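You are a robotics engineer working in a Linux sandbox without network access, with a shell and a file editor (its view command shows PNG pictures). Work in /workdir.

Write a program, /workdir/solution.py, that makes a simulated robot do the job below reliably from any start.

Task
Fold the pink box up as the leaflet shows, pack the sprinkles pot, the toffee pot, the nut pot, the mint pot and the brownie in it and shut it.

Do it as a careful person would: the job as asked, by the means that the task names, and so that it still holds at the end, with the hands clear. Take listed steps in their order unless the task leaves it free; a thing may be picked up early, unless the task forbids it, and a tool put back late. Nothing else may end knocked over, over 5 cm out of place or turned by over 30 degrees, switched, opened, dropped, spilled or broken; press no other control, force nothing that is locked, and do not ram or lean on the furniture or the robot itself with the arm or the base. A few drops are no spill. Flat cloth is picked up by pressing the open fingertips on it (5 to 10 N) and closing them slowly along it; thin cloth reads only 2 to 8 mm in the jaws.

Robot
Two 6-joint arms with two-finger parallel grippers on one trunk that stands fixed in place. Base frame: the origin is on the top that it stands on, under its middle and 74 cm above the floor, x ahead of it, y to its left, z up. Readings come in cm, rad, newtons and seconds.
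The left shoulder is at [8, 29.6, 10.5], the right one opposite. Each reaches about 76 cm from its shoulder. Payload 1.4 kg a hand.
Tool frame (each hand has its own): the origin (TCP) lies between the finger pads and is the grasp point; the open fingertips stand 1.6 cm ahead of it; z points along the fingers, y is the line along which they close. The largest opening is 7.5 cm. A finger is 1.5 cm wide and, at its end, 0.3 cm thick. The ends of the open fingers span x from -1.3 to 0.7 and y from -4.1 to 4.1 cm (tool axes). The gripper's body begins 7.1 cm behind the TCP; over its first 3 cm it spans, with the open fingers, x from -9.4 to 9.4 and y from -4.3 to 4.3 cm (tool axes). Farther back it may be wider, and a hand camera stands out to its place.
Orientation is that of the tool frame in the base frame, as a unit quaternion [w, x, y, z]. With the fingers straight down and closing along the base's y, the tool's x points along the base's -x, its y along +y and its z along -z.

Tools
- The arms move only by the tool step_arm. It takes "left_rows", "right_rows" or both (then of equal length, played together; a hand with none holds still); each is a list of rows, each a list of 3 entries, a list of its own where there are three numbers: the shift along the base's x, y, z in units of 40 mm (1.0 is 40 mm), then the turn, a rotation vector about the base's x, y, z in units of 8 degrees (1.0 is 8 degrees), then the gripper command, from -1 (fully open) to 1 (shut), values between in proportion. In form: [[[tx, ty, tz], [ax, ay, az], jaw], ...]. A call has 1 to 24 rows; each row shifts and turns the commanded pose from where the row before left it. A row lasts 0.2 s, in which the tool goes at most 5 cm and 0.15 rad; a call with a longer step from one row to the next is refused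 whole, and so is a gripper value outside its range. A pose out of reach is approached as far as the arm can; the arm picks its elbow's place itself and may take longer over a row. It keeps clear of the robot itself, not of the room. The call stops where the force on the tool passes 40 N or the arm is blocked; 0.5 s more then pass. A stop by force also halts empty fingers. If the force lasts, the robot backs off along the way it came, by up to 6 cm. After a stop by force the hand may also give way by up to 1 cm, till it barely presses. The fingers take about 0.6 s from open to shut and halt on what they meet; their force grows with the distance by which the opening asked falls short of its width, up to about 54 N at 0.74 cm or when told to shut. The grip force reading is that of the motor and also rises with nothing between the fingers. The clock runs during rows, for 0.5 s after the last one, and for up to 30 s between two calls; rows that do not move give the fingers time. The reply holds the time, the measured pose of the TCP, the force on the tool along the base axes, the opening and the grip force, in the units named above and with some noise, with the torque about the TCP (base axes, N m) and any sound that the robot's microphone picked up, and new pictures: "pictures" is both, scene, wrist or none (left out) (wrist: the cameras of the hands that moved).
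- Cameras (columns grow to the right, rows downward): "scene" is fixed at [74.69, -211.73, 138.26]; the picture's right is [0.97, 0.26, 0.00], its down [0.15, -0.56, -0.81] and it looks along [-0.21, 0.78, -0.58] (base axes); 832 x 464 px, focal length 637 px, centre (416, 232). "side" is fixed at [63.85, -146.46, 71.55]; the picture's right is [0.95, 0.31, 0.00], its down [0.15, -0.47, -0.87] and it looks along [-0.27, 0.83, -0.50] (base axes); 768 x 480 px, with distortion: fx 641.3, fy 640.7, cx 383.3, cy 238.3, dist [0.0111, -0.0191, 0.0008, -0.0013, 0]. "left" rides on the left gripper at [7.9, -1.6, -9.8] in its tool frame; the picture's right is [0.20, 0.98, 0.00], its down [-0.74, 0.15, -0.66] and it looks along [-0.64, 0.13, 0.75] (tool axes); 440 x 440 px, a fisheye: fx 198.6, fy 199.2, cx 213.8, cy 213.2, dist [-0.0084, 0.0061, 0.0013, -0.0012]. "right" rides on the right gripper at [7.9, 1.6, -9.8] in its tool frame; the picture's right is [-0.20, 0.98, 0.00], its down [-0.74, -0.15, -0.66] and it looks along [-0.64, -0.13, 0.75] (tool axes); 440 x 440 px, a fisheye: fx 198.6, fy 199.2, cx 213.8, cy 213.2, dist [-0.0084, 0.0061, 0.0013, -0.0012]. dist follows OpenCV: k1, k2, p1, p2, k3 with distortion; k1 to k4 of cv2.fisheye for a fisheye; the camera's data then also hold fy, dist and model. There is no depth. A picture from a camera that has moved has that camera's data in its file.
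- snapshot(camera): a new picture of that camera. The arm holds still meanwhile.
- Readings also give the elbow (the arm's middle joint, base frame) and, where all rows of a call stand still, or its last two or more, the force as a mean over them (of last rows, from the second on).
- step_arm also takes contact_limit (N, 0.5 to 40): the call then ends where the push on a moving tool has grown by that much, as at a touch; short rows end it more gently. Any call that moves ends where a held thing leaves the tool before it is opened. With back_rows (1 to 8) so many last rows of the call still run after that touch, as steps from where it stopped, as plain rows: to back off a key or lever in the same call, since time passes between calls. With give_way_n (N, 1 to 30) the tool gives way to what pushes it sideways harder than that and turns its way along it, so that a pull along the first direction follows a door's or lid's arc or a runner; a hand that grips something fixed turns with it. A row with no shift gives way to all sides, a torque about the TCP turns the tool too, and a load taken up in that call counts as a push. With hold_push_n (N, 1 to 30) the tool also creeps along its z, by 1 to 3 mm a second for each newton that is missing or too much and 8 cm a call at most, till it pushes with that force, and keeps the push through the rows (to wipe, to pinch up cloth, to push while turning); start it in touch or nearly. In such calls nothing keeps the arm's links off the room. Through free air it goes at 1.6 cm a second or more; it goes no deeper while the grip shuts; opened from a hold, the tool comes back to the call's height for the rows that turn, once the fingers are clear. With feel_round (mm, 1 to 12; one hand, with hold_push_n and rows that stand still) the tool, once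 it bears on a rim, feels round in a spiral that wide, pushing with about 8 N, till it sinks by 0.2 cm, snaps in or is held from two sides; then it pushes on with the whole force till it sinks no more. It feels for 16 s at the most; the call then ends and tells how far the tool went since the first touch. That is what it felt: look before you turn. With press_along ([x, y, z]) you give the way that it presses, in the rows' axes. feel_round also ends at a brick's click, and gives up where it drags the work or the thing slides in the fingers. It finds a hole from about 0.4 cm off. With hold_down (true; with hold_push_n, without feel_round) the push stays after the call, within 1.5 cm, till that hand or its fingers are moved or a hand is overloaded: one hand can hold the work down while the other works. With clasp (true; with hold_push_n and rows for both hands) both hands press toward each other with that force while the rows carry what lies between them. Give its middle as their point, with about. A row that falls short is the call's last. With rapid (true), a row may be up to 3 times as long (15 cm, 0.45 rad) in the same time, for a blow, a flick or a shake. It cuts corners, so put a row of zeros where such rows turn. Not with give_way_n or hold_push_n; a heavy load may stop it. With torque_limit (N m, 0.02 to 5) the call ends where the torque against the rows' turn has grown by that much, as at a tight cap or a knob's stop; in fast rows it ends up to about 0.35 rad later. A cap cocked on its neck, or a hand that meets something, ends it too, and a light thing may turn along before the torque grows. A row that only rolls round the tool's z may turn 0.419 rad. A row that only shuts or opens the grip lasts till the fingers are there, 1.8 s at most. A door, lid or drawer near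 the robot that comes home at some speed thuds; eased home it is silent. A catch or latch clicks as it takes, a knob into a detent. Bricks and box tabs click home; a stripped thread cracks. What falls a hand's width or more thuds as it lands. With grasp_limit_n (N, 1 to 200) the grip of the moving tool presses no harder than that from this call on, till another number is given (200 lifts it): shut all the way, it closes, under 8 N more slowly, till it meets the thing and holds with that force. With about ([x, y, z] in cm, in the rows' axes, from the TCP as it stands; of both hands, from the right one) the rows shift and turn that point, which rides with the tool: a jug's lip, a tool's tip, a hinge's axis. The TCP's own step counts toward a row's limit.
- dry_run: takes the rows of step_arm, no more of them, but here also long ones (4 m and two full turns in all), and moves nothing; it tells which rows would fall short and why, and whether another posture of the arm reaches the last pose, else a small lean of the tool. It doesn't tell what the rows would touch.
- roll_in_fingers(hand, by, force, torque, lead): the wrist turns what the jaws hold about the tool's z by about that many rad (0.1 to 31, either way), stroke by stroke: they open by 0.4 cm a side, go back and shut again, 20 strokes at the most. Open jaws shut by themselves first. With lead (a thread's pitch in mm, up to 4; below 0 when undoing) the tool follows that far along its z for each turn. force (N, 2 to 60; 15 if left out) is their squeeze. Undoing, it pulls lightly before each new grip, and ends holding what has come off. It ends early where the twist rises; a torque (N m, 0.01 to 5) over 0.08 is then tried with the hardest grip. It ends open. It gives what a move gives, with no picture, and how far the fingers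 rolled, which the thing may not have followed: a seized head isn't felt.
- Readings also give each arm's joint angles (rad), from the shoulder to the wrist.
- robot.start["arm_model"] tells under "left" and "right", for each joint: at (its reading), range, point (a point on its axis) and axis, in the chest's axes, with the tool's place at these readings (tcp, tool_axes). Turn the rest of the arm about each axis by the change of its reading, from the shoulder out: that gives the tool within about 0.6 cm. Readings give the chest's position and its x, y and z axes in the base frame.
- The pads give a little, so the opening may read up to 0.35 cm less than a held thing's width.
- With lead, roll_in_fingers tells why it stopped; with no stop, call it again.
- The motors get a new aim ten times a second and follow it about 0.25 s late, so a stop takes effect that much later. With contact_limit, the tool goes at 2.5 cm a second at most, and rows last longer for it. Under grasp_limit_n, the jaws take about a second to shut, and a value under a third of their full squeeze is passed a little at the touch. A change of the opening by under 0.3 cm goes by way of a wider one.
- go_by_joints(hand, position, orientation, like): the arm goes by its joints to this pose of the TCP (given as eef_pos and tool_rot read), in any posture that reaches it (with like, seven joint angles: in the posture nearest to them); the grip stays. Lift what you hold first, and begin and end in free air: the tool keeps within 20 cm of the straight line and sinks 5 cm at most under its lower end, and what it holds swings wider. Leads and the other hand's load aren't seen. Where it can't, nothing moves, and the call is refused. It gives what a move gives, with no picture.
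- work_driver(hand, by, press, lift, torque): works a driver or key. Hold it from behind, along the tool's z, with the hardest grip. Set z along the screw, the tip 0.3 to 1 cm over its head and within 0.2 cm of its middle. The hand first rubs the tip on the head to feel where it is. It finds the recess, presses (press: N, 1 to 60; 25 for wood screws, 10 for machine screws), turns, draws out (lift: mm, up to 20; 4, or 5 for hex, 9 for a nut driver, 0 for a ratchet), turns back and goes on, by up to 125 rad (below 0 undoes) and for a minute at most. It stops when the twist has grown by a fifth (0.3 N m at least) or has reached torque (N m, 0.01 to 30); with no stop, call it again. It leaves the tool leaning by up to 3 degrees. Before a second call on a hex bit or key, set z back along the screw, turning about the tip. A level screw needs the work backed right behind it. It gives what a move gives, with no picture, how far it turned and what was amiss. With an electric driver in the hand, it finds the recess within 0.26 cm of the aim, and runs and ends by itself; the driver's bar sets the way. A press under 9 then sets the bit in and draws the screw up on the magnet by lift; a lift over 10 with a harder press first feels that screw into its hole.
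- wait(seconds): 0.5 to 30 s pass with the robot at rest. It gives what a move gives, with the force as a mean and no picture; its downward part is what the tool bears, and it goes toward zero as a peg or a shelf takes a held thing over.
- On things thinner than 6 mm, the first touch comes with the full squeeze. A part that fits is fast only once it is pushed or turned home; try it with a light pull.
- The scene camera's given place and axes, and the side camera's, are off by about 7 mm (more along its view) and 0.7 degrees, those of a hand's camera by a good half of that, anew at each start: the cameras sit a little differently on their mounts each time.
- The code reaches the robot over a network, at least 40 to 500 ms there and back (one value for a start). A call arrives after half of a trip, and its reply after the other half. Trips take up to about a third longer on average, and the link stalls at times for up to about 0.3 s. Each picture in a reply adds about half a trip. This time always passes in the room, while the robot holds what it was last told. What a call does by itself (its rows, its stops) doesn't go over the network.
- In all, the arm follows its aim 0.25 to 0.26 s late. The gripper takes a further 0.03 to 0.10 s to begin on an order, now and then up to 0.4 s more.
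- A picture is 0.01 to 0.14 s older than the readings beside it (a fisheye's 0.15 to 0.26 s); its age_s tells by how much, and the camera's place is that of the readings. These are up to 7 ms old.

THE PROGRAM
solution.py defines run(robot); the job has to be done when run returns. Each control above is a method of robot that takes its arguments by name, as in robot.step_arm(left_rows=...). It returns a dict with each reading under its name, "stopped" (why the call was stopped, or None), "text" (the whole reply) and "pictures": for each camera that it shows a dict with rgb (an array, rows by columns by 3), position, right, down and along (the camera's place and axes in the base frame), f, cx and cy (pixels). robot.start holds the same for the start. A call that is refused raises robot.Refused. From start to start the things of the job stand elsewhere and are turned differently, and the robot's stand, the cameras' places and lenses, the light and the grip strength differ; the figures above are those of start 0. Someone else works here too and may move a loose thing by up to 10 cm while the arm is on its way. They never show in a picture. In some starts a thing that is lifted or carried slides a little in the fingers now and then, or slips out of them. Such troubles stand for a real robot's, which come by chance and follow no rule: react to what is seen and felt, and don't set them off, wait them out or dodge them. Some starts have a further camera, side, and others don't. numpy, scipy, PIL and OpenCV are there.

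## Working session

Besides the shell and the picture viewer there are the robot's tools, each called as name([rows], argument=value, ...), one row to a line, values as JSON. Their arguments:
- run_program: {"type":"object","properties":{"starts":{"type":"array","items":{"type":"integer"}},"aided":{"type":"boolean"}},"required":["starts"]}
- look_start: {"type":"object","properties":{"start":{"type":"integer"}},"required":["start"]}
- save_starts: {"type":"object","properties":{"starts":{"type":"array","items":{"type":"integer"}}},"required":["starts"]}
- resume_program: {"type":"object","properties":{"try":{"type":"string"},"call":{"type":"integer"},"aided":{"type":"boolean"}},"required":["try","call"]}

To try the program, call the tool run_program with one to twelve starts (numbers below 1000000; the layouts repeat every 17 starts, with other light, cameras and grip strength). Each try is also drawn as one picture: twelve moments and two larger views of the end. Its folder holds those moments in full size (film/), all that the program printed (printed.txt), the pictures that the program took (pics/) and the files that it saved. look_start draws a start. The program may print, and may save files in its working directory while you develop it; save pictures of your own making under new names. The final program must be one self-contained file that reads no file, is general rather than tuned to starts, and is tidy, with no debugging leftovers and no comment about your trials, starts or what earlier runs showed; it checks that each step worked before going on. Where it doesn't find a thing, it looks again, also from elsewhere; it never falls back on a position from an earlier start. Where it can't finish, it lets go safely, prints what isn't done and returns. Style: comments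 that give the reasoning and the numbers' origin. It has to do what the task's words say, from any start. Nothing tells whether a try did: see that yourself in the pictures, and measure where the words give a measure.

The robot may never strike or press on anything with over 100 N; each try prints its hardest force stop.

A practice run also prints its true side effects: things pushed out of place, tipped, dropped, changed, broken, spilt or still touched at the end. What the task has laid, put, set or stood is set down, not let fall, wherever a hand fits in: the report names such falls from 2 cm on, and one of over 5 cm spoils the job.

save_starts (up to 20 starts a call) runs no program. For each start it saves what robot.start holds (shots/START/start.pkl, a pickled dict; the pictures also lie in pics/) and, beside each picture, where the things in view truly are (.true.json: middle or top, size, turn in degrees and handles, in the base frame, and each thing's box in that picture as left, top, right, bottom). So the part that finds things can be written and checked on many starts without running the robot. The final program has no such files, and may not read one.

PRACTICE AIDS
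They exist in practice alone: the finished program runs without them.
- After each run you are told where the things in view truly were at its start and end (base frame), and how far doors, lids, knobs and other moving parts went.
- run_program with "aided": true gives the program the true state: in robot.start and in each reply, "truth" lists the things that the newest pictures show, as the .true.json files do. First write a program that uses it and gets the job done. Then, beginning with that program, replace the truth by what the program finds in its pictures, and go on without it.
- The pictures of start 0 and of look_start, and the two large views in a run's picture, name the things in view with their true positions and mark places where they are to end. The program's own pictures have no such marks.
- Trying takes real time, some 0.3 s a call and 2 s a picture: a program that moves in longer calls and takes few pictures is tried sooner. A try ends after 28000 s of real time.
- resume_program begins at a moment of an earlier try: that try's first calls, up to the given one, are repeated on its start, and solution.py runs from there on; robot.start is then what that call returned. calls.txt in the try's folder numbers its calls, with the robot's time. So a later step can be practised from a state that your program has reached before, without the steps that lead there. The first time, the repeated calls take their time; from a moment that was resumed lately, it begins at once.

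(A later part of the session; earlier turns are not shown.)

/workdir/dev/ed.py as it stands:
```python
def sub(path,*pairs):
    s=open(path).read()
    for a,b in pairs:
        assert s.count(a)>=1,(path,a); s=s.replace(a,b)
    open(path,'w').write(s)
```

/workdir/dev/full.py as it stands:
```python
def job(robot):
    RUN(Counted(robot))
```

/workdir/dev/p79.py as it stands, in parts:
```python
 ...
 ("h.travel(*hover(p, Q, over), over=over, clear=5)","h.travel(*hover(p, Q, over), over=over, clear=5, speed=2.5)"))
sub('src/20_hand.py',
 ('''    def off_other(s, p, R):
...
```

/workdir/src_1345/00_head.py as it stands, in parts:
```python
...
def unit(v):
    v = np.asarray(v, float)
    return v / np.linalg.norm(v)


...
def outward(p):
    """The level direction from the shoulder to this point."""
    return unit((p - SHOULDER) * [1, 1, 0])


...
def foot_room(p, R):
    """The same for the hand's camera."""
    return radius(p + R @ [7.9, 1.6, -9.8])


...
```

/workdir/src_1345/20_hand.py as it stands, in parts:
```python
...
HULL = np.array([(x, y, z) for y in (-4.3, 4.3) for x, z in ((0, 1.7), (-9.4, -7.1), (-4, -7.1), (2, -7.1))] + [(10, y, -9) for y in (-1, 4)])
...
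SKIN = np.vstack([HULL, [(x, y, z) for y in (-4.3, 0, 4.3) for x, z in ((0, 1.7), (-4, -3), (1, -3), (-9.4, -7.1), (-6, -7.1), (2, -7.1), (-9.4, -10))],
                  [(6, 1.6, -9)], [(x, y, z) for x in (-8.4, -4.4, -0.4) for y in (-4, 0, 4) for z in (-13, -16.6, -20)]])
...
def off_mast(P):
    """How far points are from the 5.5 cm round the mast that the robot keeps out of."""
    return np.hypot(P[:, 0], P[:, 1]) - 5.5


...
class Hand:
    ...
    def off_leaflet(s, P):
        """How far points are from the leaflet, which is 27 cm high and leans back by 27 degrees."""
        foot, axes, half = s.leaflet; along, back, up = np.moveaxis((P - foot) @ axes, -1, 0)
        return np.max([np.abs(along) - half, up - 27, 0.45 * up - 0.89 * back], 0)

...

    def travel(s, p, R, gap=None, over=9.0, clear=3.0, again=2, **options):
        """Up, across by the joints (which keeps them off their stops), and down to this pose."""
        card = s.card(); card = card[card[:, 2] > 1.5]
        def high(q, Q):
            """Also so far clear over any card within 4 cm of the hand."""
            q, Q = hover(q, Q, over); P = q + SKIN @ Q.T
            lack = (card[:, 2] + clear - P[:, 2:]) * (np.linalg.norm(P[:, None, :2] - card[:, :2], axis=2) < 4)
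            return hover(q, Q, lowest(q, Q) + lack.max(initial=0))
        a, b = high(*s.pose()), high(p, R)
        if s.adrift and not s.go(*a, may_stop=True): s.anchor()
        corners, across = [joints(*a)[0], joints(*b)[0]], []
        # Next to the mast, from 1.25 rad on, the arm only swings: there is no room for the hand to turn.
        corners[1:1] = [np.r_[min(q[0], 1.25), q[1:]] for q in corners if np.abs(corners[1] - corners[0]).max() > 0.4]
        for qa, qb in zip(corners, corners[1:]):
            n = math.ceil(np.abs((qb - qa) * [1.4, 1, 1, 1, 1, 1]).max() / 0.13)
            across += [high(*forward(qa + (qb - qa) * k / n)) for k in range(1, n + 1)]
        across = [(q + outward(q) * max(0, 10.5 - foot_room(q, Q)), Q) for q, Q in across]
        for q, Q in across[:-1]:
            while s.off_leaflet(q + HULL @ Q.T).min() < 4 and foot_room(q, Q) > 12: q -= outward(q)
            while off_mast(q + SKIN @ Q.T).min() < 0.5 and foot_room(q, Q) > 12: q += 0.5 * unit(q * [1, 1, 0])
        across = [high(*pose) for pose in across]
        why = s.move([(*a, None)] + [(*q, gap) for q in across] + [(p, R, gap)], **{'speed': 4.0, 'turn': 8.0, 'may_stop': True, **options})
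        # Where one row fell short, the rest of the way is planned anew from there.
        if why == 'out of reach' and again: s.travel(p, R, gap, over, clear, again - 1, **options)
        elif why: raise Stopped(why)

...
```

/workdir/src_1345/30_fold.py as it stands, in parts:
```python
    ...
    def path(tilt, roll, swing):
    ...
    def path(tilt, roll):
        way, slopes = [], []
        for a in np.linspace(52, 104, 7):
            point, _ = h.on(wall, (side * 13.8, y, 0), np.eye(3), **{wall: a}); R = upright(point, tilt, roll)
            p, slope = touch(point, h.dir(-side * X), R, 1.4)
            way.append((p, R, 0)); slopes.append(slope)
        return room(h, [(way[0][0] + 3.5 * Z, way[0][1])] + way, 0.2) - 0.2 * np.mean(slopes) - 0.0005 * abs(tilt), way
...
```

```bash
cd /workdir; cat src/24_plan.py src/25_find.py src/26_start.py src/27_things.py
```

```text
# ---------------------------------------------------------------- where the work is done
def table(s, n):
    """A point so far along the table's edge, and away from it, for a robot that is turned by 45 degrees to that edge."""
    return np.array([s + n, n - s, 0]) / math.sqrt(2)


def place(p, yaw):
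    return np.array([p[0], p[1], 0.0]), rot(Z, yaw)


def swung(box, degrees):
    """This place of the box, turned about the shoulder: there it is reached just as well."""
    foot, H = SHOULDER * [1, 1, 0], rot(Z, degrees)
    return foot + H @ (box[0] - foot), H @ box[1]


class SlantwisePlan:
    """For a robot that stands slantwise at the table's edge, with the leaflet across the table.

    The wrist's stops leave each fold only a few cm of choice, so the box has a place for each step.
    Those at which both hands work are as near to the second one as the first allows."""
    # The leaflet's foot, its axes and half its width; until it is seen, all the room that it may take.
    leaflet = table(35, 15), rot(Z, -45), 30
    # Radius, bearing, height and tilt of the views that cover the table.
    views = (25, -40, 13, 10), (42, -40, 14, 28), (44, -20, 14, 30), (36, -2, 14, 26), (27, 30, 14, 20), (31, 70, 14, 24)
    # The bearings at which the first and the second hand wait.
    waiting = -50, 15
    # Places 42 cm from the shoulder and in front of the box, where the hand can lean any way.
    staging = table(69, -11), table(67, -2)
    spots = [table(s, n) for s in np.arange(2, 86, 1.2) for n in np.arange(6, 26, 1.2)]

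    def __init__(s, h=None):
        # By so many cm the leaflet stands too near for the forearm to reach over the box.
        crowding = float(np.clip(25.3 - h.off_leaflet(table(48, -8)), 0, 5)) if h else 0
        s.walls, s.ears = swung(place(table(48, -8), 66), -2.6 * crowding), place(table(54, -1), 45)
        s.tilt, s.front = place(table(52, -2 - crowding), 37), place(table(33, 0), 43)
        s.way_out, s.far = place(table(68, -8), 45), place(table(78, -11 - 0.9 * crowding), 48)
        s.way_back, s.close = place(table(67, -4), 40), place(table(47.3, -3.5), 33)

    @staticmethod
    def aside(p):
        """How far this place is within one of the two patches, left and right of the leaflet, that the box never sweeps."""
        s, n = p @ table(1, 0), p @ table(0, 1)
        return max(min(17 - s, n - 17.5), min(s - 65.5, n - 11), min(s - 77.5, n - 5.5))


class SquarePlan(SlantwisePlan):
    """For a robot that faces the table's edge, 40 cm ahead, with the leaflet at its back. The far places are swung to its side."""
    leaflet = np.array([-5.0, -24, 0]), rot(Z, 90), 23
    views = (36, -92, 14, 26), (38, -62, 14, 28), (23, -78, 13, 8), (26, -25, 14, 15), (27, 30, 14, 20), (31, 70, 14, 24)
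    waiting = -68, -10
    staging = np.array([19.0, -71, 0]), np.array([28.0, -67, 0])
    spots = [np.array([x, y, 0]) for x in np.arange(-4.5, 34, 1.2) for y in np.arange(-77, 26, 1.2)]

    def __init__(s, h=None):
        super().__init__()
        # Here the lid has to stay 3 cm short of the leaflet.
        s.walls, s.front = place((25, -47), 37), place((24.8, -23.5), 41)
        # The front wall has to lie on the table while the tray is tilted.
        s.tilt = swung(s.tilt, -27)
        s.ears, s.way_out, s.far, s.way_back = swung(s.ears, -18), swung(s.way_out, -20), swung(s.far, -17.5), swung(s.way_back, -24)

    @staticmethod
    def aside(p):
        """The patches lie beside the box's far place, and between the two arms."""
        return max(min(-30 - p @ heading(30), -54 - p[1]), min(p[0] - 18, p[1] - 12))


# ---------------------------------------------------------------- finding the blank
def pink_mask(view):
    """+1 on the card, -1 elsewhere, 0 where the hand hides the view. log(R B / G^2) is 0.35 on the card and -0.1 on wood, whatever the light."""
    return (np.where(view.rose > 0.12, 1, -1) * view.open).astype(np.float32)


def ground(centre, half, step, z=0.0):
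    """A square grid of points at this height."""
    a = np.arange(-half, half + 1e-6, step)
    return np.stack(np.broadcast_arrays(centre[0] + a[:, None], centre[1] + a[None], z), -1)


def pink_middle(view):
    """The middle of the largest pink patch round the robot; the leaflet's drawings are far smaller than the blank."""
    P = ground((10, 0), 70, 1.0)
    n, _, stats, middles = cv2.connectedComponentsWithStats((sample(pink_mask(view), view.project(P)) > 0).astype(np.uint8))
    if n < 2 or stats[1:, 4].max() < 200: return None
    col, row = middles[1 + np.argmax(stats[1:, 4])]
    return P[round(row), round(col)]


def pink_places(views, angles, box, cm, degrees):
    """The places round this one where the card's faces cover the most pink, the best first."""
    xy = ground((0, 8), 28, 2.0)[..., :2].reshape(-1, 2); k = panel_at(xy); xy, k = xy[k >= 0], k[k >= 0]
    Rs, ts = placements(angles); faces = np.einsum('nij,nj->ni', Rs[k][:, :, :2], xy) + ts[k]
    middle = faces.mean(0) * [1, 1, 0]; shifts = ground(box[0] + box[1] @ middle, cm, 1.5).reshape(-1, 3)
    masks, found = [pink_mask(v) for v in views], []
    for turn in np.arange(-degrees, degrees, 5.0):
        B = rot(Z, turn) @ box[1]; P = shifts[:, None] + (faces - middle) @ B.T
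        score = sum((sample(m, v.project(P)) * ((P - v.p) @ v.R[:, 2] > 0)).sum(1) for v, m in zip(views, masks))
        found.append((score.max(), turn, (shifts[score.argmax()] - B @ middle, B)))
    found.sort(key=lambda f: -f[0]); kept = []
    for f in found:
        if all(abs(wrap(f[1] - other[1])) > 12 for other in kept): kept.append(f)
    return [f[2] for f in kept[:3]]


def overhead(h, far, toward, z, tilt=0.0, lean=0.0, roll=0.0):
    """A picture with the TCP so far from the shoulder at this bearing."""
    out = heading(toward); p = SHOULDER * [1, 1, 0] + far * out + z * Z
    h.travel(*hover(p, rot(out, lean) @ upright(p, tilt, roll), 4.5), 7.5, over=4.5, grasp_limit_n=200)
    return h.view()


# Radius, bearing from the blank's front, height, tilt, lean and roll: each joint stands differently in some of them.
ROUND = ((26, 0, 14, 8, 0, 0), (29, 0, 18, 25, 0, 0), (34, 0, 8, 20, 0, 0), (27, 15, 7, 10, -25, 0), (29, 0, 8, 5, 0, 70),
         (28, -20, 7, 25, 25, 0), (29, 0, 7, 10, 0, -60), (21, 0, 6, -10, 0, 0))


def first_sight(robot):
    """A picture that shows the blank, and where its middle is. Where an arm hides it from one camera, another sees it."""
    for again in (False, True):
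        for name in ('scene', 'side', 'right', 'left'):
            if name not in robot.start['pictures']: continue
            pic = (robot.snapshot(camera=name) if again else robot.start)['pictures'][name]; middle = pink_middle(View(pic))
            if middle is not None: return pic, middle
    raise GiveUp('the pink blank is not to be seen')


def colour_cast(views):
    """On the scale from blue to yellow the card is as grey as paper, so it tells where grey lies in these pictures."""
    return np.median(np.concatenate([v.yellow[pink_mask(v) > 0] for v in views]))


def footing(plan, views):
    """How much of the ground that this plan needs shows as wood or card, as far as these views of one camera take it in."""
    P = np.vstack([ground(p, 6, 1.5) for p in (plan.way_out[0], plan.way_back[0], *plan.staging)]); grey = colour_cast(views)
    wood = np.any([shows_wood(v, P, grey) for v in views], 0); seen = np.any([sample(v.open, v.project(P)) > 0.99 for v in views], 0)
    return (wood.sum() + 15) / (seen.sum() + 30)


def find_blank(right, left):
    """Find the blank from afar, then with the nearer hand, which is returned: it does most of the work.
    The blank is also the pattern that this arm is calibrated on."""
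    pic, middle = first_sight(right.robot); h = right if middle[1] < 0 else left; far = View(h.picture(pic))
    h.note_leaflet(*SlantwisePlan.leaflet)
    h.put(pink_places([far], {}, (h.M @ middle - 8 * Y, np.eye(3)), 12, 180)[0]); h.other.hear(h)
    toward = float(np.clip(bearing(h.at(0, -6, 0) - SHOULDER), -45, 15))
    views = [overhead(h, r, toward + b, *rest) for r, b, *rest in ROUND[:2]]
    h.learn_mount(views)
    for v in views: h.place(v)
    h.put(pink_places(views + [far], {}, h.box(), 9, 180)[0]); h.study(views, (1, 0))
    for r, b, *rest in ROUND[2:]:
        views.append(overhead(h, r, toward + b, *rest)); locate(h, views[-1:], (0, 0))
    h.learn_mount(views); h.grey = colour_cast(views)
    # The square plan has less room to spare, so it is taken only where the other clearly leaves the table.
    slantwise, square = [footing(plan(), views) + footing(plan(), [far]) for plan in (SlantwisePlan, SquarePlan)]; DBG('   footing', slantwise, square)
    h.plan = SquarePlan() if square > slantwise + 0.4 else SlantwisePlan(); h.note_leaflet(*h.plan.leaflet)
    return h

# ---------------------------------------------------------------- finding the things to pack
HEIGHT, SIZE = {'pot': 2.7, 'brownie': 2.4}, {'pot': 4.6, 'brownie': 5.0}


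class Thing:
    def __init__(s, kind, p, turn=0.0, score=0.0, axis=Z):
        s.kind, s.p, s.turn, s.score, s.axis = kind, p * [1, 1, 0], turn, score, axis

    def apart(s, other): return np.linalg.norm(s.p - other.p)

    def __repr__(s): return f'{s.kind}({.707*(s.p[0]-s.p[1]):.1f},{.707*(s.p[0]+s.p[1]):.1f},{s.turn:.0f}|{s.score:.2f})' + (f'{s.axis}' if s.axis[2] < 0.9 else '')


def outline(kind):
    """Points on the rim of a thing's white part, with their normals: a pot's round lid, or the 4.7 x 1.7 cm band on the brownie."""
    if kind == 'pot':
        normals = np.array([heading(a) for a in range(0, 360, 20)])
        return 2.3 * normals, normals
    rim = [((u, 0.85 * k, 0), k * Y) for u in (-1.8, -0.6, 0.6, 1.8) for k in (-1, 1)]
    rim += [((2.35 * k, v, 0), k * X) for v in (-0.3, 0.3) for k in (-1, 1)]
    return np.array([r[0] for r in rim]), np.array([r[1] for r in rim])


def colours(v, uv):
    """The logarithms of red, green and blue at these pixels."""
    return np.moveaxis(np.log(sample(cv2.GaussianBlur(v.rgb.astype(np.float32), (0, 0), 0.6), uv) + 8), 2, 0)


def whiteness(r, g, b):
    """Wood is poor in blue, and the card's pink is taken off."""
    return b - 2 * np.maximum(r + b - 2 * g - 0.12, 0)


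def trust(v, P, uv):
    """A view counts by its pixels per cm at these points, and no more from 5 on."""
    d = P - v.p; sharp = np.clip(v.f[0] * -d[..., 2] / np.sum(d * d, -1) / 5, 0, 1) ** 2
    return (sample(v.open, uv) * sharp * (d @ v.R[:, 2] > 0)).astype(np.float32)


def open_ground(h, P):
    """Whether these points are off the leaflet, the mast and the arms' feet."""
    feet = np.min([np.hypot(P[..., 0] - x, P[..., 1] - y) for x, y in ((0, 0), (6, 30), (6, -30))], 0)
    return (feet > 9) & (h.off_leaflet(P * [1, 1, 0]) > 1.5)


def likeness(h, views, kind, centre, half, step, turns, blur):
    """For each turn, and each place of a grid: how much of that rim is whiter within than without (1: all of it)."""
    pad = int(4.5 / step); P = ground(centre, half + pad * step, step, HEIGHT[kind]); n = len(P) - 2 * pad
    total, weight = np.zeros((2, len(turns), n, n), np.float32); rim, normals = outline(kind)
    def shifted(points): return [np.s_[i:i + n, j:j + n] for i, j, _ in pad + np.round(points / step).astype(int)]
    def square(cm): return np.ones((int(cm / 2 / step) * 2 + 1,) * 2)
    for v in views:
        uv = v.project(P); seen = trust(v, P, uv)
        r, g, b = colours(v, uv)
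        # Closing over 0.7 cm wipes out the print.
        white, red = [cv2.morphologyEx(a, cv2.MORPH_CLOSE, square(0.7)) for a in (whiteness(r, g, b), r)]
        # Unlike the leaflet's drawings, a thing has mostly wood or card round it, and the brownie has dark sides.
        wood = ((r + g - 2 * b > h.grey + 0.15) | (r + b - 2 * g > 0.17)).astype(np.float32)
        likely = np.minimum(1, sum(wood[a] for a in shifted(4.3 * outline('pot')[1])) / 9)
        if kind == 'brownie': likely *= np.clip(red - cv2.erode(np.where(seen > 0, red, 9), square(7)), 0, 1)[pad:-pad, pad:-pad]
        for k, turn in enumerate(turns):
            for pair in zip(rim - blur * normals, rim + blur * normals):
                a, b = shifted(pair @ rot(Z, turn).T); w = np.minimum(seen[a], seen[b])
                total[k] += w * likely * np.tanh((white[a] - white[b]) / 0.2); weight[k] += w
    P = P[pad:-pad, pad:-pad]
    return total / (weight + 0.04 * len(rim)) * open_ground(h, P), P


def spot(h, views, centre, half, most, least=0.72):
    """The things within so many cm of a place, the likeliest first; most: how many of each kind there may be."""
    turns = {'pot': np.array([0]), 'brownie': np.arange(0, 180, 15)}
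    maps = {kind: likeness(h, views, kind, centre, half, 0.3, turns[kind], 0.5) for kind in most}

    def share_out(kinds):
        found, free = [], 1
        for kind in kinds:
            for _ in range(most[kind]):
                score, P = maps[kind][0] * free, maps[kind][1]
                if score.max() < least: break
                k, i, j = np.unravel_index(score.argmax(), score.shape)
                found.append(Thing(kind, P[i, j], turns[kind][k], score.max()))
                free = free * (np.linalg.norm(P - P[i, j], axis=-1) > 4)
        return found

    # With a glint on it the brownie looks like a pot, so each kind gets the first choice once.
    found = max(share_out(list(most)), share_out(list(most)[::-1]), key=lambda things: sum(t.score - least for t in things))
    for t in found:
        near = t.turn + np.arange(-12, 13, 4 if t.kind == 'brownie' else 30)
        fine, P = likeness(h, views, t.kind, t.p, 0.7, 0.07, near, 0.25)
        weight = np.maximum(fine - fine.max() + 0.03, 0)
        t.p = np.einsum('kij,ijc->c', weight, P) / weight.sum() * [1, 1, 0]
        t.turn = weight.sum((1, 2)) @ near / weight.sum()
    return sorted(found, key=lambda t: -t.score)


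def find_leaflet(h, views):
    """Lay the leaflet's foot and the lower part of its ends where paper borders on wood. It is 42 cm wide."""
    def on_board(along, up): return along, 0.5 * up, up
    us, ends = np.linspace(-20, 20, 15), [(k, z) for k in (-1, 1) for z in (1, 2, 3, 4, 5)]
    within = [on_board(u, z) for u in us for z in (0.5, 1.2)] + [on_board(20.2 * k, z) for k, z in ends]
    without = [(u, -d, 0) for u in us for d in (0.5, 1.5)] + [on_board(21.6 * k, z) for k, z in ends]
    paper = [(np.where((v.yellow < h.grey + 0.18) & (v.rose < 0.12), 1, -1) * v.open).astype(np.float32) for v in views]
    foot, axes, _ = h.leaflet; sign = np.repeat([1, -1], len(within)); found = []
    feet = foot + np.array([(a, b, 0) for a in np.arange(-14, 14, 0.7) for b in np.arange(-2, 14, 0.7)]) @ axes.T
    for turn in range(-12, 13, 2):
        P = feet[:, None] + np.array(within + without) @ (rot(Z, turn) @ axes).T
        score = sum((sample(m, v.project(P)) * ((P - v.p) @ v.R[:, 2] > 0)) @ sign for v, m in zip(views, paper))
        found.append((score.max(), feet[score.argmax()], rot(Z, turn) @ axes))
    score, foot, axes = max(found, key=lambda f: f[0]); DBG('   leaflet', round(score), foot @ table(1, 0), foot @ table(0, 1), bearing(axes[:, 0]))
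    if score > len(within): h.note_leaflet(foot, axes, 21.3)


def shows_wood(v, P, grey):
    """Whether this view shows wood or card at these points."""
    uv = v.project(P); seen = (sample(v.open, uv) > 0.99) & ((P - v.p) @ v.R[:, 2] > 0)
    return seen & ((sample(v.yellow, uv) > grey + 0.18) | (sample(v.rose, uv) > 0.15))


def bare(h, views, p, things):
    """Whether some view shows wood all over the room that a thing and the open jaws take here."""
    P = ground(p, 4.5, 0.5).reshape(-1, 3); P = P[np.linalg.norm(P - p, axis=1) < 4.6]
    wood = np.any([shows_wood(v, P, h.grey) for v in views], 0)
    for t in things: wood |= np.linalg.norm(P - t.p, axis=1) < 6
    return wood.all()
```

```bash
cd /workdir; cat src/40_lid.py src/50_job.py; cat dev/mock.py
```

```text
# ---------------------------------------------------------------- the lid
def tilt_back(box, degrees):
    """Steps that stand the tray up on its back wall by so much, and put it down again."""
    # With the crease off the table only the lid's end bears on it, and the pads can hold the small torque.
    up = [tipped(box, 9.15, -a) for a in np.linspace(0, degrees, 10)]
    up = [(c + min(1.2, 0.4 * k) * Z, B) for k, (c, B) in enumerate(up)]
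    return [up[1:], up[-2::-1]]


def fold_edge(h, name):
    """Clamp a wing or the flap while the lid stands off the table, take the lid down and fold it over."""
    at, axis = axis_of(name); out = np.cross(Z, axis); flat = dict(back=0, lid=0)
    first, tops = (max(40, h.angles['back'] + h.angles['lid'] + 20), (124,)) if name == 'flap' else (32, (140, 130, 120))
    def pose(grip, a): return h.on('lid', *astride(name, *grip, a, a, CARD), **flat)
    def path(top, *grip):
        crease = at + grip[0] * axis
        lift = h.on('lid', crease, np.eye(3))[0] - h.at(crease)
        q, Q = pose(grip, first); normal = h.dir(rot(axis, first) @ Z)
        edge = h.on(name, crease + WIDTH[name[:4]] * out - CARD / 2 * Z, Q)[0]
        start = q + lift; start = start + normal * ((edge - start) @ normal - 0.6 + gap / 2) + 0.3 * Q[:, 2]
        return [(start - 4 * Q[:, 2], Q), (start, Q), (q + lift, Q)] + [pose(grip, a) for a in np.linspace(first + 25, top, 8)]
    gap = 4.5; spots = (0, 3, -3) if name == 'flap' else (24 * axis[1], 22 * axis[1], 26 * axis[1])
    grips = [(top, along, pitch, cam) for top in tops for along in spots for pitch in (0, 15, -15, 25, -25, 33, -33, 40, -40) for cam in (1, -1)]
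    others = h.card([n for n in ('flap', 'wingL', 'wingR') if n != name], **flat)
    grip = grips[best(h, [path(*g) for g in grips], others)]; top = grip[0]; DBG('plan', grip)
    before, start, shut, *way = path(*grip)
    h.travel(*before, gap, over=9, grasp_limit_n=200); h.settle(before[0] + before[1][:, 2], before[1], within=0.2)
    h.go(*start, speed=1.5, trimmed=True)
    h.move([((start[0] + shut[0]) / 2, start[1], 2.2), (*shut, 0)], speed=0.5, rest=2, grasp_limit_n=40, trimmed=True)
    h.move([(*w, 0) for w in way], turn=6, trimmed=True); PEEK(h)
    h.move([(*w, 0) for w in way[-2:0:-1]], turn=6, trimmed=True)
    h.go(None, None, 3, grasp_limit_n=200, trimmed=True); h.withdraw(6, 4)


# ---------------------------------------------------------------- packing
# The brownie stands in the middle, corners toward the walls, and the pots round it, 1 cm from it and from the wings' and the flap's way.
# The seat with the least room for a slanted hand comes first.
SEATS = {'brownie': ((0, 0.2),), 'pot': ((-4.1, 4.3), (4.1, 4.3), (-4.1, -3.9), (4.1, -3.9))}
# Where a side wall can be gripped when the box is full.
BETWEEN_POTS = (0.4,)


def in_box(h, thing):
    c, B = h.box(); return (B.T @ (thing.p - c))[:2]


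def seated(h, thing, seats):
    """Whether a thing stands on one of these seats and out of the lid's way: the flap swings in to y = -7.3 and the wings to x = 7.8."""
    x, y = in_box(h, thing)
    return abs(x) < 5.5 and y > -5.0 and any(math.dist((x, y), seat) < 2.3 for seat in SEATS[thing.kind] if seat in seats)


def take_stock(h):
    """Where the five things are, in the box or else on the table, and the views that show them."""
    views = look(h, 0, 12)
    if not stands(h, h.plan.close, 4): bring(h, h.plan.close, y=2, spots=BETWEEN_POTS); views = look(h, 0, 12)
    things = spot(h, views, h.at(0, 0, 0), 9, KIT); DBG('   stock', [(t.kind, in_box(h, t), round(t.score, 2)) for t in things])
    return (things, views) if len(things) == 5 else survey(h, views)


def put_in(h, thing, things, seat, failures):
    """What stands far out can be held only at a slant. If the hand does not fit into the box like that, it sets the thing down nearer first."""
    def goals():
        places = [(h.at(*seat, 0), bearing(h.dir(1, 1, 0)) if thing.kind == 'brownie' else None, 0)]
        nearer = [p for p in h.plan.staging if min(np.linalg.norm(p - o.p) for o in things) > 8]
        return places + [(p, None, 0.5) for p in nearer[:1] if radius(thing.p) > 47]
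    move_thing(h, thing, things, goals, failures, 9.5)
    if not floor_at(h, thing.p): move_thing(h, thing, things, goals, failures, 9.5)
    if not locate(h, [h.view(fresh=False)], (0.5, 1), 0.85) or not stands(h, h.plan.close, 4): raise Stopped('the box has been moved')


def pack(h):
    """Set the things on their seats, till a look into the box shows all of them there."""
    def free_seat():
        # The seat with the most room round it; of free ones, the first.
        pots = [in_box(h, o) for o in things if o is not thing and o.kind == 'pot']
        return max(SEATS[thing.kind], key=lambda seat: min([6.5] + [math.dist(seat, p) for p in pots]))
    # The seats on which the hand has set something down: what has only fallen into the box is taken up again.
    served, things = set(), h.things
    for failures in range(6):
        # What lies in the box comes first, as it may be in the way; then the brownie, then the nearest pot.
        for thing in sorted((t for t in things if not seated(h, t, served)), key=lambda t: (not floor_at(h, t.p), t.kind == 'pot', radius(t.p))):
            seat = free_seat(); served.discard(seat)
            if not attempt(h, put_in, thing, things, seat, failures): break
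            served.add(seat)
        else:
            if all(seated(h, t, served) for t in take_stock(h)[0]): return
        things = h.things = stand_up(h, take_stock, served)
    raise GiveUp('the things cannot all be packed')


# ---------------------------------------------------------------- shutting the lid
def behind_lid(g, up, off=0.0):
    """The shut fingers against the outside of the lid, which stands at this angle to the table. At first its end rests on their back."""
    lid = max(min(10, (up - 18) / 3), up - 90)
    reach, pitch = np.interp(up, (12, 30, 90, 120, 170), (14.8, 14.2, 10, 9, 9.5)), np.interp(up, (30, 55, 130, 170), (33, 22, 22, 38))
    point, A = g.on('lid', (np.interp(up, (30, 90), (-5.5, -3)), 14.28 + reach, -off), np.eye(3), back=up - lid, lid=lid)
    ahead = rot(Z, np.interp(up, (50, 120), (-20, -8))) @ outward(point)
    R = frame(rot(np.cross(Z, ahead), pitch) @ ahead, -Z) @ rot(Z, 90)
    rim = (FINGERS - TIP * Z) @ R.T @ A
    return point - rim[rim[:, 1] + reach < 17.3, 2].max() * A[:, 2] - TIP * R[:, 2], R, 0


def astride_front(h, depth, gap, lean):
    """The jaws astride the front wall, the inner finger's tip so far below its top; with a gap to spare, they stand evenly round it."""
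    t = math.radians(lean); spare = max(0, gap * math.cos(t) - 0.97 - depth * math.tan(t))
    return across(h, -8.33 + depth * math.tan(t) + spare / 2, 5.45 - depth, gap, lean, pitch=24)


def shut(h, start):
    """The other hand pushes the lid over from this angle, while this one holds the box and then makes a ramp that leads the flap in."""
    g = h.other; g.expect(back=h.angles['back'], lid=h.angles['lid'])
    p, R, _ = behind_lid(g, start, 0.5); g.travel(p - 4 * R[:, 2], R, 0, grasp_limit_n=200)
    h.study([glance(h, -2, -11, 11, 60)], (0.5, 1))
    q, Q, gap = astride_front(h, 2.2, 3.2, 0); h.travel(q + 5 * Z, Q, gap, grasp_limit_n=200)
    if not h.descend(q, Q, (3.2, 1.5, 0)): raise Stopped('the jaws do not get astride the front wall')
    h.go(None, None, 0, rest=2, grasp_limit_n=35, trimmed=True); PEEK(h)
    q, Q = h.pose(); c, B = h.box(); h.put((c + B[:, 1] * ((q - c) @ B[:, 1] + 8.81), B))
    g.read(h.reply); g.settle(p - 3 * R[:, 2], R, within=0.2); g.go(p, R, speed=1.2, trimmed=True)
    g.move([behind_lid(g, up) for up in (*np.linspace(start, 40, 5), *range(50, 111, 10), 118)], speed=1.2, turn=4, trimmed=True); PEEK(h)
    h.read(g.reply); h.go(None, None, 1.5, grasp_limit_n=200, trimmed=True)
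    h.track([astride_front(h, *w) for w in ((1.0, 1.5, 0), (0.7, 1.5, 12), (0.5, 1.5, 22), (0.5, 1.5, 26))], speed=0.6, turn=4); PEEK(h)
    g.read(h.reply); g.press([behind_lid(g, up) for up in (130, 140)], speed=1.2, turn=4)
    g.track([behind_lid(g, up) for up in (150, 155, 160, 165, 170, 173)], most=15, speed=0.6); PEEK(h)
    h.read(g.reply); h.withdraw(5, 2)
    g.track([behind_lid(g, up) for up in (177, 180, 183, 186)], speed=0.6); PEEK(h)
    p, R = g.pose(); g.go(p + 1.5 * Z, R, speed=0.3); g.go(p + 5 * Z, R, speed=1)
    g.draw_in()


def is_shut(h):
    """An open lid stands too steep to be seen from above, but it leaves the things in sight."""
    view = glance(h, -2, -11, 11, 60)
    if len(spot(h, [view], h.at(0, 0, 0), 9, KIT)) > 1:
        h.expect(5, back=42, lid=45)
        return False
    look(h, 0, 13, (1.5, 3), lid=(90, 75), back=(88,))
    return h.angles['back'] + h.angles['lid'] > 175

# ---------------------------------------------------------------- the job
def get_clear(h):
    """Set down what is held, let go, and lift both hands off whatever they touch."""
    for hand in (h.other, h):
        if hand.holds():
            p, R = hand.pose(); heights = np.linspace(max(0, p[2] - 2.4), 0, 7); hand.descend(p - heights[0] * Z, R, heights, may_stop=True)
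        if lowest(*hand.pose()) < 9:
            hand.go(*hand.pose(), min(7.5, hand.opening + 1.3), rest=1, grasp_limit_n=200, may_stop=True)
            # Along the fingers, unless the other arm is in the way.
            if hand.withdraw(3, 7, may_stop=True): hand.withdraw(0, 7, may_stop=True)
    if radius(h.other.pose()[0]) > 32: h.other.draw_in()


def attempt(h, step, *more, **options):
    """Whether a step ran to its end. If not, the hands are clear again."""
    try:
        step(h, *more, **options)
        return True
    except Stopped as why:
        print(f'{step.__name__} was stopped: {why}'); TRACE(); PEEK(h); get_clear(h)
        return False


def work(h, name, steps, good, least, y, z=11.0, moved=(1.0, 2.0), **unsure):
    """Do one step (function and arguments) after the other and look, till this crease rests at a good angle. Less than the least will not do."""
    for step in steps:
        if h.angles[name] > good: return
        attempt(h, *step); look(h, y, z, moved, **unsure)
    if h.angles[name] < least: raise GiveUp(f'the crease {name} rests at only {h.angles[name]:.0f} degrees')


def bring(h, goal, via=None, y=-2, **options):
    """Slide the box to this place."""
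    for _ in range(4):
        if stands(h, goal): return
        attempt(h, carry, between(h.box(), via, 3) + between(via, goal) if via else between(h.box(), goal), **options); via = None
        look(h, y, 11.5, (1.5, 3), **{wall: (h.angles[wall],) for wall in ('sideL', 'sideR') if h.angles['inner'] < 45})
    if not stands(h, goal, 4): raise GiveUp('the box cannot be moved')


def side_walls(h):
    look(h, -4, 9); to = h.plan.walls
    # The ear that lies about 36 cm from the shoulder is the easier to reach; it is the handle that takes the blank to its place.
    def trouble(ear): return abs(radius(ear) - 36) + 2 * max(0, 13 - h.off_leaflet(ear))
    first = min((-1, 1), key=lambda side: trouble(h.at(side * 11, -12, 0)))
    for side in (first, -first):
        wall, ear = 'side' + 'LR'[side > 0], 'earF' + 'LR'[side > 0]
        # The table's height is known only to a few mm, so the pinch is varied till it takes.
        for press, lean in ((5, -3), (9, -4), (5, -3.5), (0, -3)) * 3:
            if h.angles[wall] > 15: break
            if h.angles[ear] > 15:
                attempt(h, lift_side, side, h.box() if stands(h, to) else to)
                look(h, -4, 9, **{wall: (26, 10, 0), ear: (h.angles[ear],)})
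            else:
                attempt(h, pinch_ear, side, press, lean); unsure = {ear: (20, 5, 35)}
                if not locate(h, [glance(h, side * 6, -9, 9, over=6)], (1, 2), **unsure): look(h, -4, 9, **unsure)
        if h.angles[wall] < 15: raise GiveUp('a side wall cannot be lifted')
    for side, n in ((-1, 'L'), (1, 'R')):
        work(h, 'side' + n, [(fold_side, side)] * 3, 64, 58, -2, **{'side' + n: (80, 50, 25), 'earF' + n: (-2, 15), 'earB' + n: (-2,)})


def ears(h):
    names = {'ear' + 'FB'[end > 0] + 'LR'[side > 0]: (side, end) for end in (1, -1) for side in (-1, 1)}
    def fold_ears(h):
        hold_down(h.other, h, 2, 28)
        for ear, (side, end) in names.items():
            for _ in range(2):
                if h.angles[ear] > 78: break
                fold_ear(h, side, end, 178); wall = 'side' + ear[-1]
                look(h, end * 2 - 4, **{ear: (95, 60, 30, 0), wall: (h.angles[wall],)})
        let_go(h.other)
    for _ in range(3):
        bring(h, h.plan.ears)
        if not attempt(h, fold_ears): look(h, -4, moved=(1.5, 3), **{ear: (h.angles[ear], 95, 50) for ear in names})
        if min(h.angles[ear] for ear in names) > 72: return
    raise GiveUp('an ear does not stay folded in')


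def tilt_front(h):
    to = h.plan.tilt
    carry(h, between(h.box(), to, 3), [tipped(to, -9.15, a) for a in (10, 20, 30, 46)], [tipped(to, -9.15, a) for a in (30, 15, 0)], spots=(-5.5,), depth=3.5)


def roll(h):
    g = h.other; call_helper(g, h, 6, 8); hold = SideHold(g)
    h.study([glance(h, -2, -13, 13, 60, over=11)], (0.5, 1), sideR=(70,))
    square_side(h, -1)
    roll_front(h, hold)
    h.expect(1.5, front=90, top=85, inner=95, sideL=89, sideR=89, earFL=90, earFR=90)
    if not seat_tabs(h): raise Stopped('the tabs do not click home')
    g.withdraw(4, 5, 4); g.make_way()
    h.expect(0.3, front=89.5, top=89, inner=91, sideL=89.5, sideR=89.5, earFL=90, earFR=90)


def front_wall(h):
    work(h, 'front', [(tilt_front,)] * 3, 9, 6, -4, 11, (1.5, 4), sideL=(72,), sideR=(72,), front=(15, 0))
    bring(h, h.plan.front, y=-6); SAVE('roll', h, h.other)
    if not attempt(h, roll): raise GiveUp('the front wall cannot be rolled over')


def tilt_lid(h):
    via, far = h.plan.way_out, h.plan.far; way = between(h.box(), far) if stands(h, far, 6) else between(h.box(), via) + between(via, far)
    carry(h, way, *tilt_back(far, 67), spots=(-3, -1, -5), depth=3.3)


def lid_edges(h):
    look(h, -2, moved=(1.5, 3))
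    if h.angles['back'] < 12: bring(h, h.plan.ears)
    work(h, 'back', [(tilt_lid,)] * 3, 12, 9, 20, 15, (1.5, 3), back=(18, 30, 0), lid=(0,)); SAVE('far', h, h.other)
    # The flap is finished first, since the hand that flattens it would meet an upright wing.
    for names in (['flap'], ['wingL', 'wingR']):
        for name in names:
            if not stands(h, h.plan.far, 4): bring(h, h.plan.far, y=18)
            work(h, name, [(fold_edge, name)] * 3, 45, 40, 24, 14, **{name: (64, 30, 0)}, back=(15,), lid=(0,))
        for name in names:
            spots = ((0, 0), (3, 0), (-3, 0)) if name == 'flap' else ((0, 23), (0, 26))
            # Only a flap that rests short of square holds the lid by its friction, so it is pressed down by degrees.
            peaks, good = ((157, 161, 165), 83.5) if name == 'flap' else ((171,) * 3, 90)
            work(h, name, [(flatten, name, spots, peak) for peak in peaks], good, 78, 24, 14, **{name: (88, 70)}, back=(15,))


def shut_lid(h):
    g = h.other; call_helper(g, h, 3, 12); start = g.angles['back'] + g.angles['lid']
    for _ in range(3):
        attempt(h, shut, start)
        if is_shut(h): return
    raise GiveUp('the lid does not stay shut')


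def packing(h):
    bring(h, h.plan.close, h.plan.way_back, 2, spots=BETWEEN_POTS); SAVE('there', h, h.other)
    pack(h)


# In the leaflet's order.
STEPS = ((park, 'making room for the box'), (side_walls, 'folding the side walls'), (ears, 'folding the ears in'), (front_wall, 'rolling the front wall over'),
         (lid_edges, 'folding the back wall, the flap and the wings'), (packing, 'packing the pots and the brownie'), (shut_lid, 'shutting the lid'))


def run(robot):
    right, left = Hand(robot, 'right'), Hand(robot, 'left'); right.other, left.other = left, right
    h, todo = right, list(STEPS)
    try:
        h = find_blank(right, left)
        while todo:
            # Each step goes on from the state that the box is in, so one that was stopped can be begun again.
            if not any(attempt(h, todo[0][0]) for _ in range(3)): raise GiveUp('the arm is stopped again and again')
            SAVE(todo[0][0].__name__, h, h.other)
            todo.pop(0)
        print('Done: the box is folded, packed and shut.')
    except (GiveUp, Stopped, robot.Refused) as why:
        print(f'Giving up, since {why}. Not done: {", ".join(words for _, words in todo)}.'); TRACE()
        if h.leaflet: get_clear(h)
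import sys,copy; sys.path.insert(0,'dev'); sys.path.insert(0,'.')
import numpy as np, cam
from scipy.spatial.transform import Rotation as Rot
import io,contextlib,solution
class Mock:
    mock=1
    class Refused(Exception): pass
    def __init__(s,n,box=None):
        s.start=cam.start(n); s.start['truth']=list(cam.truth(n).values()); s.r=dict(s.start); s.r['text']=''; s.r['stopped']=None
        if box:
            for t in s.start['truth']:
                if t['name']=='pink box': t['centre']=[box[0],box[1],0.2]; t['yaw']=box[2]
    def step_arm(s,**kw):
        s.r=dict(s.r); s.lim=kw.get('grasp_limit_n',getattr(s,'lim',200))
        for h in ('left','right'):
            for t,a,j in kw.get(h+'_rows') or []:
                assert np.linalg.norm(t)*4<=5 and np.linalg.norm(a)*8<=8.59,(t,a)
                s.r[h+'_eef_pos']=list(np.array(s.r[h+'_eef_pos'])+4*np.array(t))
                q=s.r[h+'_tool_rot']; q=(Rot.from_rotvec(np.radians(a)*8)*Rot.from_quat([q[1],q[2],q[3],q[0]])).as_quat()
                s.r[h+'_tool_rot']=[q[3],q[0],q[1],q[2]]; s.r[h+'_opening']=max(0.25,round((1-j)*3.75,2)); s.r[h+'_grip_force']=min(40,s.lim)*(j==1)
                if j==1 and s.lim in (8,12): s.r[h+'_opening']=4.7
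        return s.r
    def snapshot(s,**kw): return s.r
    def wait(s,**kw): return s.r
    def go_by_joints(s,**kw): return s.r
def study(s,views,moved=None,**unsure):
    s.expect(**{n:g[0] for n,g in unsure.items()}); return [dict(hit=np.ones(300,bool),plain=np.ones(300,bool),score=300) for v in views]
solution.Hand.study=study; solution.Hand.learn_mount=lambda s,v:None
solution.MOCK=1; L1=int(sys.argv[1])%17==1; M=solution.MIRROR if L1 else np.eye(3)
THINGS=[solution.Thing('pot' if n.endswith('pot') else n,M@np.array(t['centre']),M[1,1]*t['yaw'],1) for n,t in cam.truth(int(sys.argv[1])).items() if n.endswith(' pot') or n=='brownie']
LEAF={2:(40.6,18.6,-39),7:(38.5,22.1,-53),8:(36.4,24.2,-47),10:(40.6,15.1,-39),11:(35.7,24.2,-47),13:(37.1,22.1,-49),0:(34.5,22.8,-47),4:(26.3,21.4,-39),5:(28.2,24.9,-47),6:(40.1,24.2,-47),9:(42.2,17.2,-37),12:(38,23.5,-45),16:(33.8,21.4,-49),3:(38,23.5,-41)}
def fl(h,views):
    a,b,y=LEAF.get(int(sys.argv[1])%17,(36,22,-45)); h.note_leaflet(solution.table(a,b),solution.rot(solution.Z,y),21.3)
solution.footing=lambda p,v:float(L1==(type(p).__name__=='SquarePlan')); solution.find_leaflet=fl; solution.bare=lambda h,v,p,t:L1 or p@solution.table(0,1)<20 or p@solution.table(1,0)<20
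solution.spot=lambda h,views,c,half,most,*a,**k:[] if sys._getframe(1).f_code.co_name=='is_shut' else [t if half>20 or half==9 else copy.copy(t) for t in THINGS if np.abs(t.p[:2]-np.array(c)[:2]).max()<half+2*(half==9)]
solution.pink_places=lambda views,a,box,cm,deg:[(M@np.array([*T['centre'][:2],0]),solution.rot(solution.Z,180-T['yaw'] if L1 else T['yaw']))] if not a else [box]
T=cam.truth(int(sys.argv[1]))['pink box']
R0=solution.refind; solution.refind=lambda h,t,ts:True if h.plan is None else R0(h,t,ts)
L0=solution.LOAD
def LOAD(robot,path):
    hands=L0(robot,path); r=robot.r
    for h in hands:
        r[h.name+'_eef_pos']=list(h.M@h.cmd[0]); q=Rot.from_matrix(h.M@h.cmd[1]@h.M).as_quat(); r[h.name+'_tool_rot']=[q[3],*q[:3]]
    for h in hands: h.read(r)
    THINGS[:]=solution.THINGS
    return hands
solution.LOAD=LOAD
C0=solution.carry
def carry(h,*a,**k):
    c,B=h.box(); C0(h,*a,**k); d,D=h.box()
    for t in THINGS:
        if np.abs(B.T@(t.p-c)).max()<9: t.p=d+D@B.T@(t.p-c)
solution.carry=carry; solution.seat_tabs0=solution.seat_tabs
solution.seat_tabs=lambda h:solution.seat_tabs0(h) or True
f=io.StringIO()
try:
    with contextlib.redirect_stdout(f): solution.run(Mock(int(sys.argv[1]),list(map(float,sys.argv[2:])) or None))
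finally:
    for l in f.getvalue().split('\n'):
        if '!!' in l or 'ABORT' in l or l.startswith(('plan','   room','   turn','FAILED','Done','Giving','   spots','===')): print(l)
print('mock done')

import pickle; pickle.dump(solution.SWEEP,open(f'/tmp/sweep{sys.argv[1]}.pkl','wb'))
```

```bash
cd /workdir; python3 - <<'P'
import sys; sys.path.insert(0,'dev')
from ed import sub
sub('src/20_hand.py',
("""        for q, Q in across[:-1]:
            while s.off_leaflet(q + HULL @ Q.T).min() < 4 and foot_room(q, Q) > 12: q -= outward(q)
            while off_mast(q + SKIN @ Q.T).min() < 0.5 and foot_room(q, Q) > 12: q += 0.5 * unit(q * [1, 1, 0])
        across = [high(*pose) for pose in across]
""","""        across = s.round_leaflet([a] + across)
        for q, Q in across[:-1]:
            while off_mast(q + SKIN @ Q.T).min() < 0.5 and foot_room(q, Q) > 12: q += 0.5 * unit(q * [1, 1, 0])
        across = [high(*pose) for pose in across]
"""),
("""    def travel(s, p, R,""","""    def round_leaflet(s, poses):
        \"\"\"The way on from the first of these poses, drawn toward the shoulder where it comes within 4 cm of the leaflet.\"\"\"
        def drawn_in(p, R, cm): return p - outward(p) * np.clip(foot_room(p, R) - 11.5, 0, cm), R
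        def need(p, R): return next((cm for cm in range(50) if s.off_leaflet(p - cm * outward(p) + HULL @ R.T).min() > 4), 0)
        needs = [0] + [need(*pose) for pose in poses[1:-1]] + [0]
        # The arm draws in a step early and reaches out a step late, or it would cut the corner.
        needs = [max(needs[max(0, k - 1):k + 2]) for k in range(len(poses))]
        way = [drawn_in(*pose, cm) for pose, cm in zip(poses, needs)]
        return (way if needs[0] else way[1:]) + (poses[-1:] if needs[-1] else [])

    def travel(s, p, R,"""))
P
sh b.sh dev/full.py; (python3 dev/mock.py 10 > m10.txt 2>&1 &) ; python3 dev/mock.py 9 > m9.txt 2>&1; sleep 2; cut -c1-200 m10.txt; echo; cut -c1-200 m9.txt
```

```text
   spots 102
   room [ 35.   -90.     0.81   0.7    0.  ]
   !! mast [12. 11. 11.  9.  8.  6.  6.  6.  6.  7.  7.  6.  6.  6.  6.  6.  6.  7.  8.  8.] [10. -1. -9.] [ 4.96 -3.17 12.23] right move_thing:1675
   room [ 35.   -90.     0.87   0.7    0.  ]
   room [30.    0.    0.96  0.79  0.  ]
   !! margin -0.0 row 5 of 26 move_thing:1675 [1.33 0.01 1.92 1.39 2.14 2.06] [ 0.08  0.07  0.06  0.04 -0.    0.13  0.25  0.3 ] [17.66 -6.87 10.48]
   room [30.    0.    0.96  0.79  0.  ]
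   room [35.    0.    0.94  0.94  0.  ]
   room [35.    0.    0.94  0.94  0.  ]
   room [50.    0.    0.19  0.41  0.  ]
   room [50.    0.    0.19  0.41  0.  ]
=== saved park at call 95
plan pinch_ear:1271 0 0.3
plan lift_side:1287 0 0.3
plan pinch_ear:1271 0 0.3
   !! low -2.86 pinch_ear:1278
plan lift_side:1287 0 0.3
plan fold_side:1342 0 0.13
plan fold_side:1342 0 0.13
=== saved side_walls at call 170
plan carry:1371 0 0.3
=== saved ears at call 229
plan carry:1371 2 -0.04
   !! margin -0.04 row 12 of 13 carry:1375 [-0.87  0.8   1.08  1.58  1.4   0.12] [ 0.36  0.26  0.16  0.06 -0.04] [ 30.76 -54.24   6.16]
plan carry:1371 40 0.06
=== saved roll at call 253
plan __init__:1478 0 -0.0
   !! leaflet -0.7 5 [ 2.  -4.3 -7.1] 23 17 7 of 8 left stand:1485
   !! leaflet 0.2 0 [ 2.  -4.3 -7.1] 23 17 7 of 6 left stand:1485
=== saved front_wall at call 366
plan carry:1371 30 0.27
plan carry:1371 12 0.19
=== saved far at call 395
plan fold_edge:1809 0 0.06
plan (124, 0, 0, 1)
plan flatten:1326 3 0.06
plan fold_edge:1809 84 0.15
plan (130, np.float64(22.0), -33, 1)
plan fold_edge:1809 137 0.18
plan (120, np.float64(-22.0), 33, -1)
plan flatten:1326 0 0.3
plan flatten:1326 0 0.3
plan flatten:1326 0 0.3
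plan flatten:1326 1 0.3
plan flatten:1326 1 0.3
plan flatten:1326 1 0.3
=== saved lid_edges at call 576
plan carry:1371 12 0.27
=== saved there at call 588
   room [30.   17.15  0.68  0.73  0.  ]
   room [30.   17.15  0.69  0.73  0.  ]
   room [ 0.   30.    0.68  0.77  0.  ]
   !! leaflet 1.4 20 [ 2.  -4.3 -7.1] 17 21 20 of 22 right move_thing:1675
   room [ 0.   30.    0.7   0.77  0.  ]
   !! leaflet 1.4 2 [ 2.  -4.3 -7.1] 17 21 17 of 32 right move_thing:1690
   room [0.   0.   0.96 0.7  0.  ]
   room [0.   0.   0.96 0.7  0.  ]
   room [35.   20.    0.85  0.69  0.  ]
   room [35.   20.    0.86  0.69  0.  ]
   room [45.    0.    0.91  0.89  0.5 ]
   room [45.    0.    0.91  0.89  0.5 ]
   room [30.   30.    0.93  0.77  0.  ]
   room [30.   30.    0.96  0.77  0.  ]
=== saved packing at call 704
   !! other arm 2.7 row 2 of 3 left shut:1908 [32.32 32.54 14.56] [1.13 0.8  1.17 0.06 1.66 1.62]
   !! other arm 2.6 row 1 of 2 left shut:1908 [32.58 32.95 13.96] [1.13 0.84 1.09 0.13 1.65 1.62]
   !! other arm 2.6 row 0 of 2 left shut:1908 [32.7  33.12 13.63] [1.13 0.86 1.05 0.17 1.65 1.62]
   !! other arm 2.7 row 0 of 2 left shut:1908 [32.91 33.46 12.97] [1.13 0.9  0.97 0.24 1.65 1.63]
   !! other arm 2.8 row 0 of 2 left shut:1908 [33.09 33.74 12.27] [1.12 0.95 0.89 0.31 1.65 1.63]
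=== saved shut_lid at call 758
Done: the box is folded, packed and shut.
mock done

   spots 107
   room [ 40.   -90.     0.86   0.84   0.  ]
   !! mast [12. 11. 11.  9.  8.  7.  6.  6.  6.  6.  7.  7.  7.  8.  7.  7.  8.  7.  6.  6.  7.  7.] [10.  4. -9.] [ 5.31 -2.69 17.39] right move_thing:1675
   room [ 40.   -90.     0.92   0.84   0.  ]
   room [30.    0.    0.96  0.86  0.  ]
   room [30.    0.    0.96  0.86  0.  ]
   room [30.    0.    0.96  0.93  0.  ]
   room [30.    0.    0.96  0.93  0.  ]
   room [30.    0.    0.96  0.82  0.  ]
   room [30.    0.    0.96  0.82  0.  ]
=== saved park at call 95
plan pinch_ear:1271 7 0.27
plan lift_side:1287 0 0.3
plan pinch_ear:1271 0 0.3
   !! low -2.84 pinch_ear:1278
plan lift_side:1287 0 0.3
plan fold_side:1342 0 0.13
plan fold_side:1342 0 0.13
=== saved side_walls at call 170
plan carry:1371 0 0.3
=== saved ears at call 229
plan carry:1371 2 -0.03
   !! margin -0.03 row 12 of 13 carry:1375 [-0.83  0.79  1.1   1.57  1.38  0.16] [ 0.37  0.27  0.18  0.07 -0.03] [ 32.04 -52.97   6.15]
plan carry:1371 44 0.16
=== saved roll at call 253
plan __init__:1478 0 0.13
   !! leaflet 0.4 5 [ 2.  -4.3 -7.1] 23 17 7 of 8 left stand:1485
   !! leaflet 1.3 0 [ 2.  -4.3 -7.1] 23 17 7 of 6 left stand:1485
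=== saved front_wall at call 366
plan carry:1371 30 0.27
plan carry:1371 12 0.19
=== saved far at call 395
plan fold_edge:1809 20 0.07
plan (124, 3, 15, 1)
plan flatten:1326 18 0.07
plan fold_edge:1809 84 0.15
plan (130, np.float64(22.0), -33, 1)
plan fold_edge:1809 29 0.14
plan (140, np.float64(-22.0), 33, -1)
plan flatten:1326 0 0.3
plan flatten:1326 0 0.3
plan flatten:1326 0 0.3
plan flatten:1326 1 0.3
plan flatten:1326 1 0.3
plan flatten:1326 1 0.3
=== saved lid_edges at call 578
plan carry:1371 12 0.27
=== saved there at call 590
   room [45.   -2.43  0.85  0.89  0.5 ]
   room [45.   -2.43  0.85  0.89  0.5 ]
   room [15.   30.    0.98  1.    0.  ]
   room [15. 30.  1.  1.  0.]
   room [ 0.   40.    0.77  0.77  0.  ]
   room [ 0.   40.    0.79  0.77  0.  ]
   room [0.   0.   0.96 0.7  0.  ]
   room [0.   0.   0.96 0.7  0.  ]
   room [30.   10.    0.76  0.68  0.  ]
   room [30.   10.    0.76  0.68  0.  ]
   room [30.    0.    0.93  0.77  0.  ]
   room [30.    0.    0.93  0.77  0.  ]
=== saved packing at call 706
   !! other arm 2.7 row 2 of 3 left shut:1908 [32.32 32.54 14.56] [1.13 0.8  1.17 0.06 1.66 1.62]
   !! other arm 2.6 row 1 of 2 left shut:1908 [32.58 32.95 13.96] [1.13 0.84 1.09 0.13 1.65 1.62]
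   !! other arm 2.6 row 0 of 2 left shut:1908 [32.7  33.12 13.63] [1.13 0.86 1.05 0.17 1.65 1.62]
   !! other arm 2.7 row 0 of 2 left shut:1908 [32.91 33.46 12.97] [1.13 0.9  0.97 0.24 1.65 1.63]
   !! other arm 2.8 row 0 of 2 left shut:1908 [33.09 33.74 12.27] [1.12 0.95 0.89 0.31 1.65 1.63]
=== saved shut_lid at call 760
Done: the box is folded, packed and shut.
mock done
```

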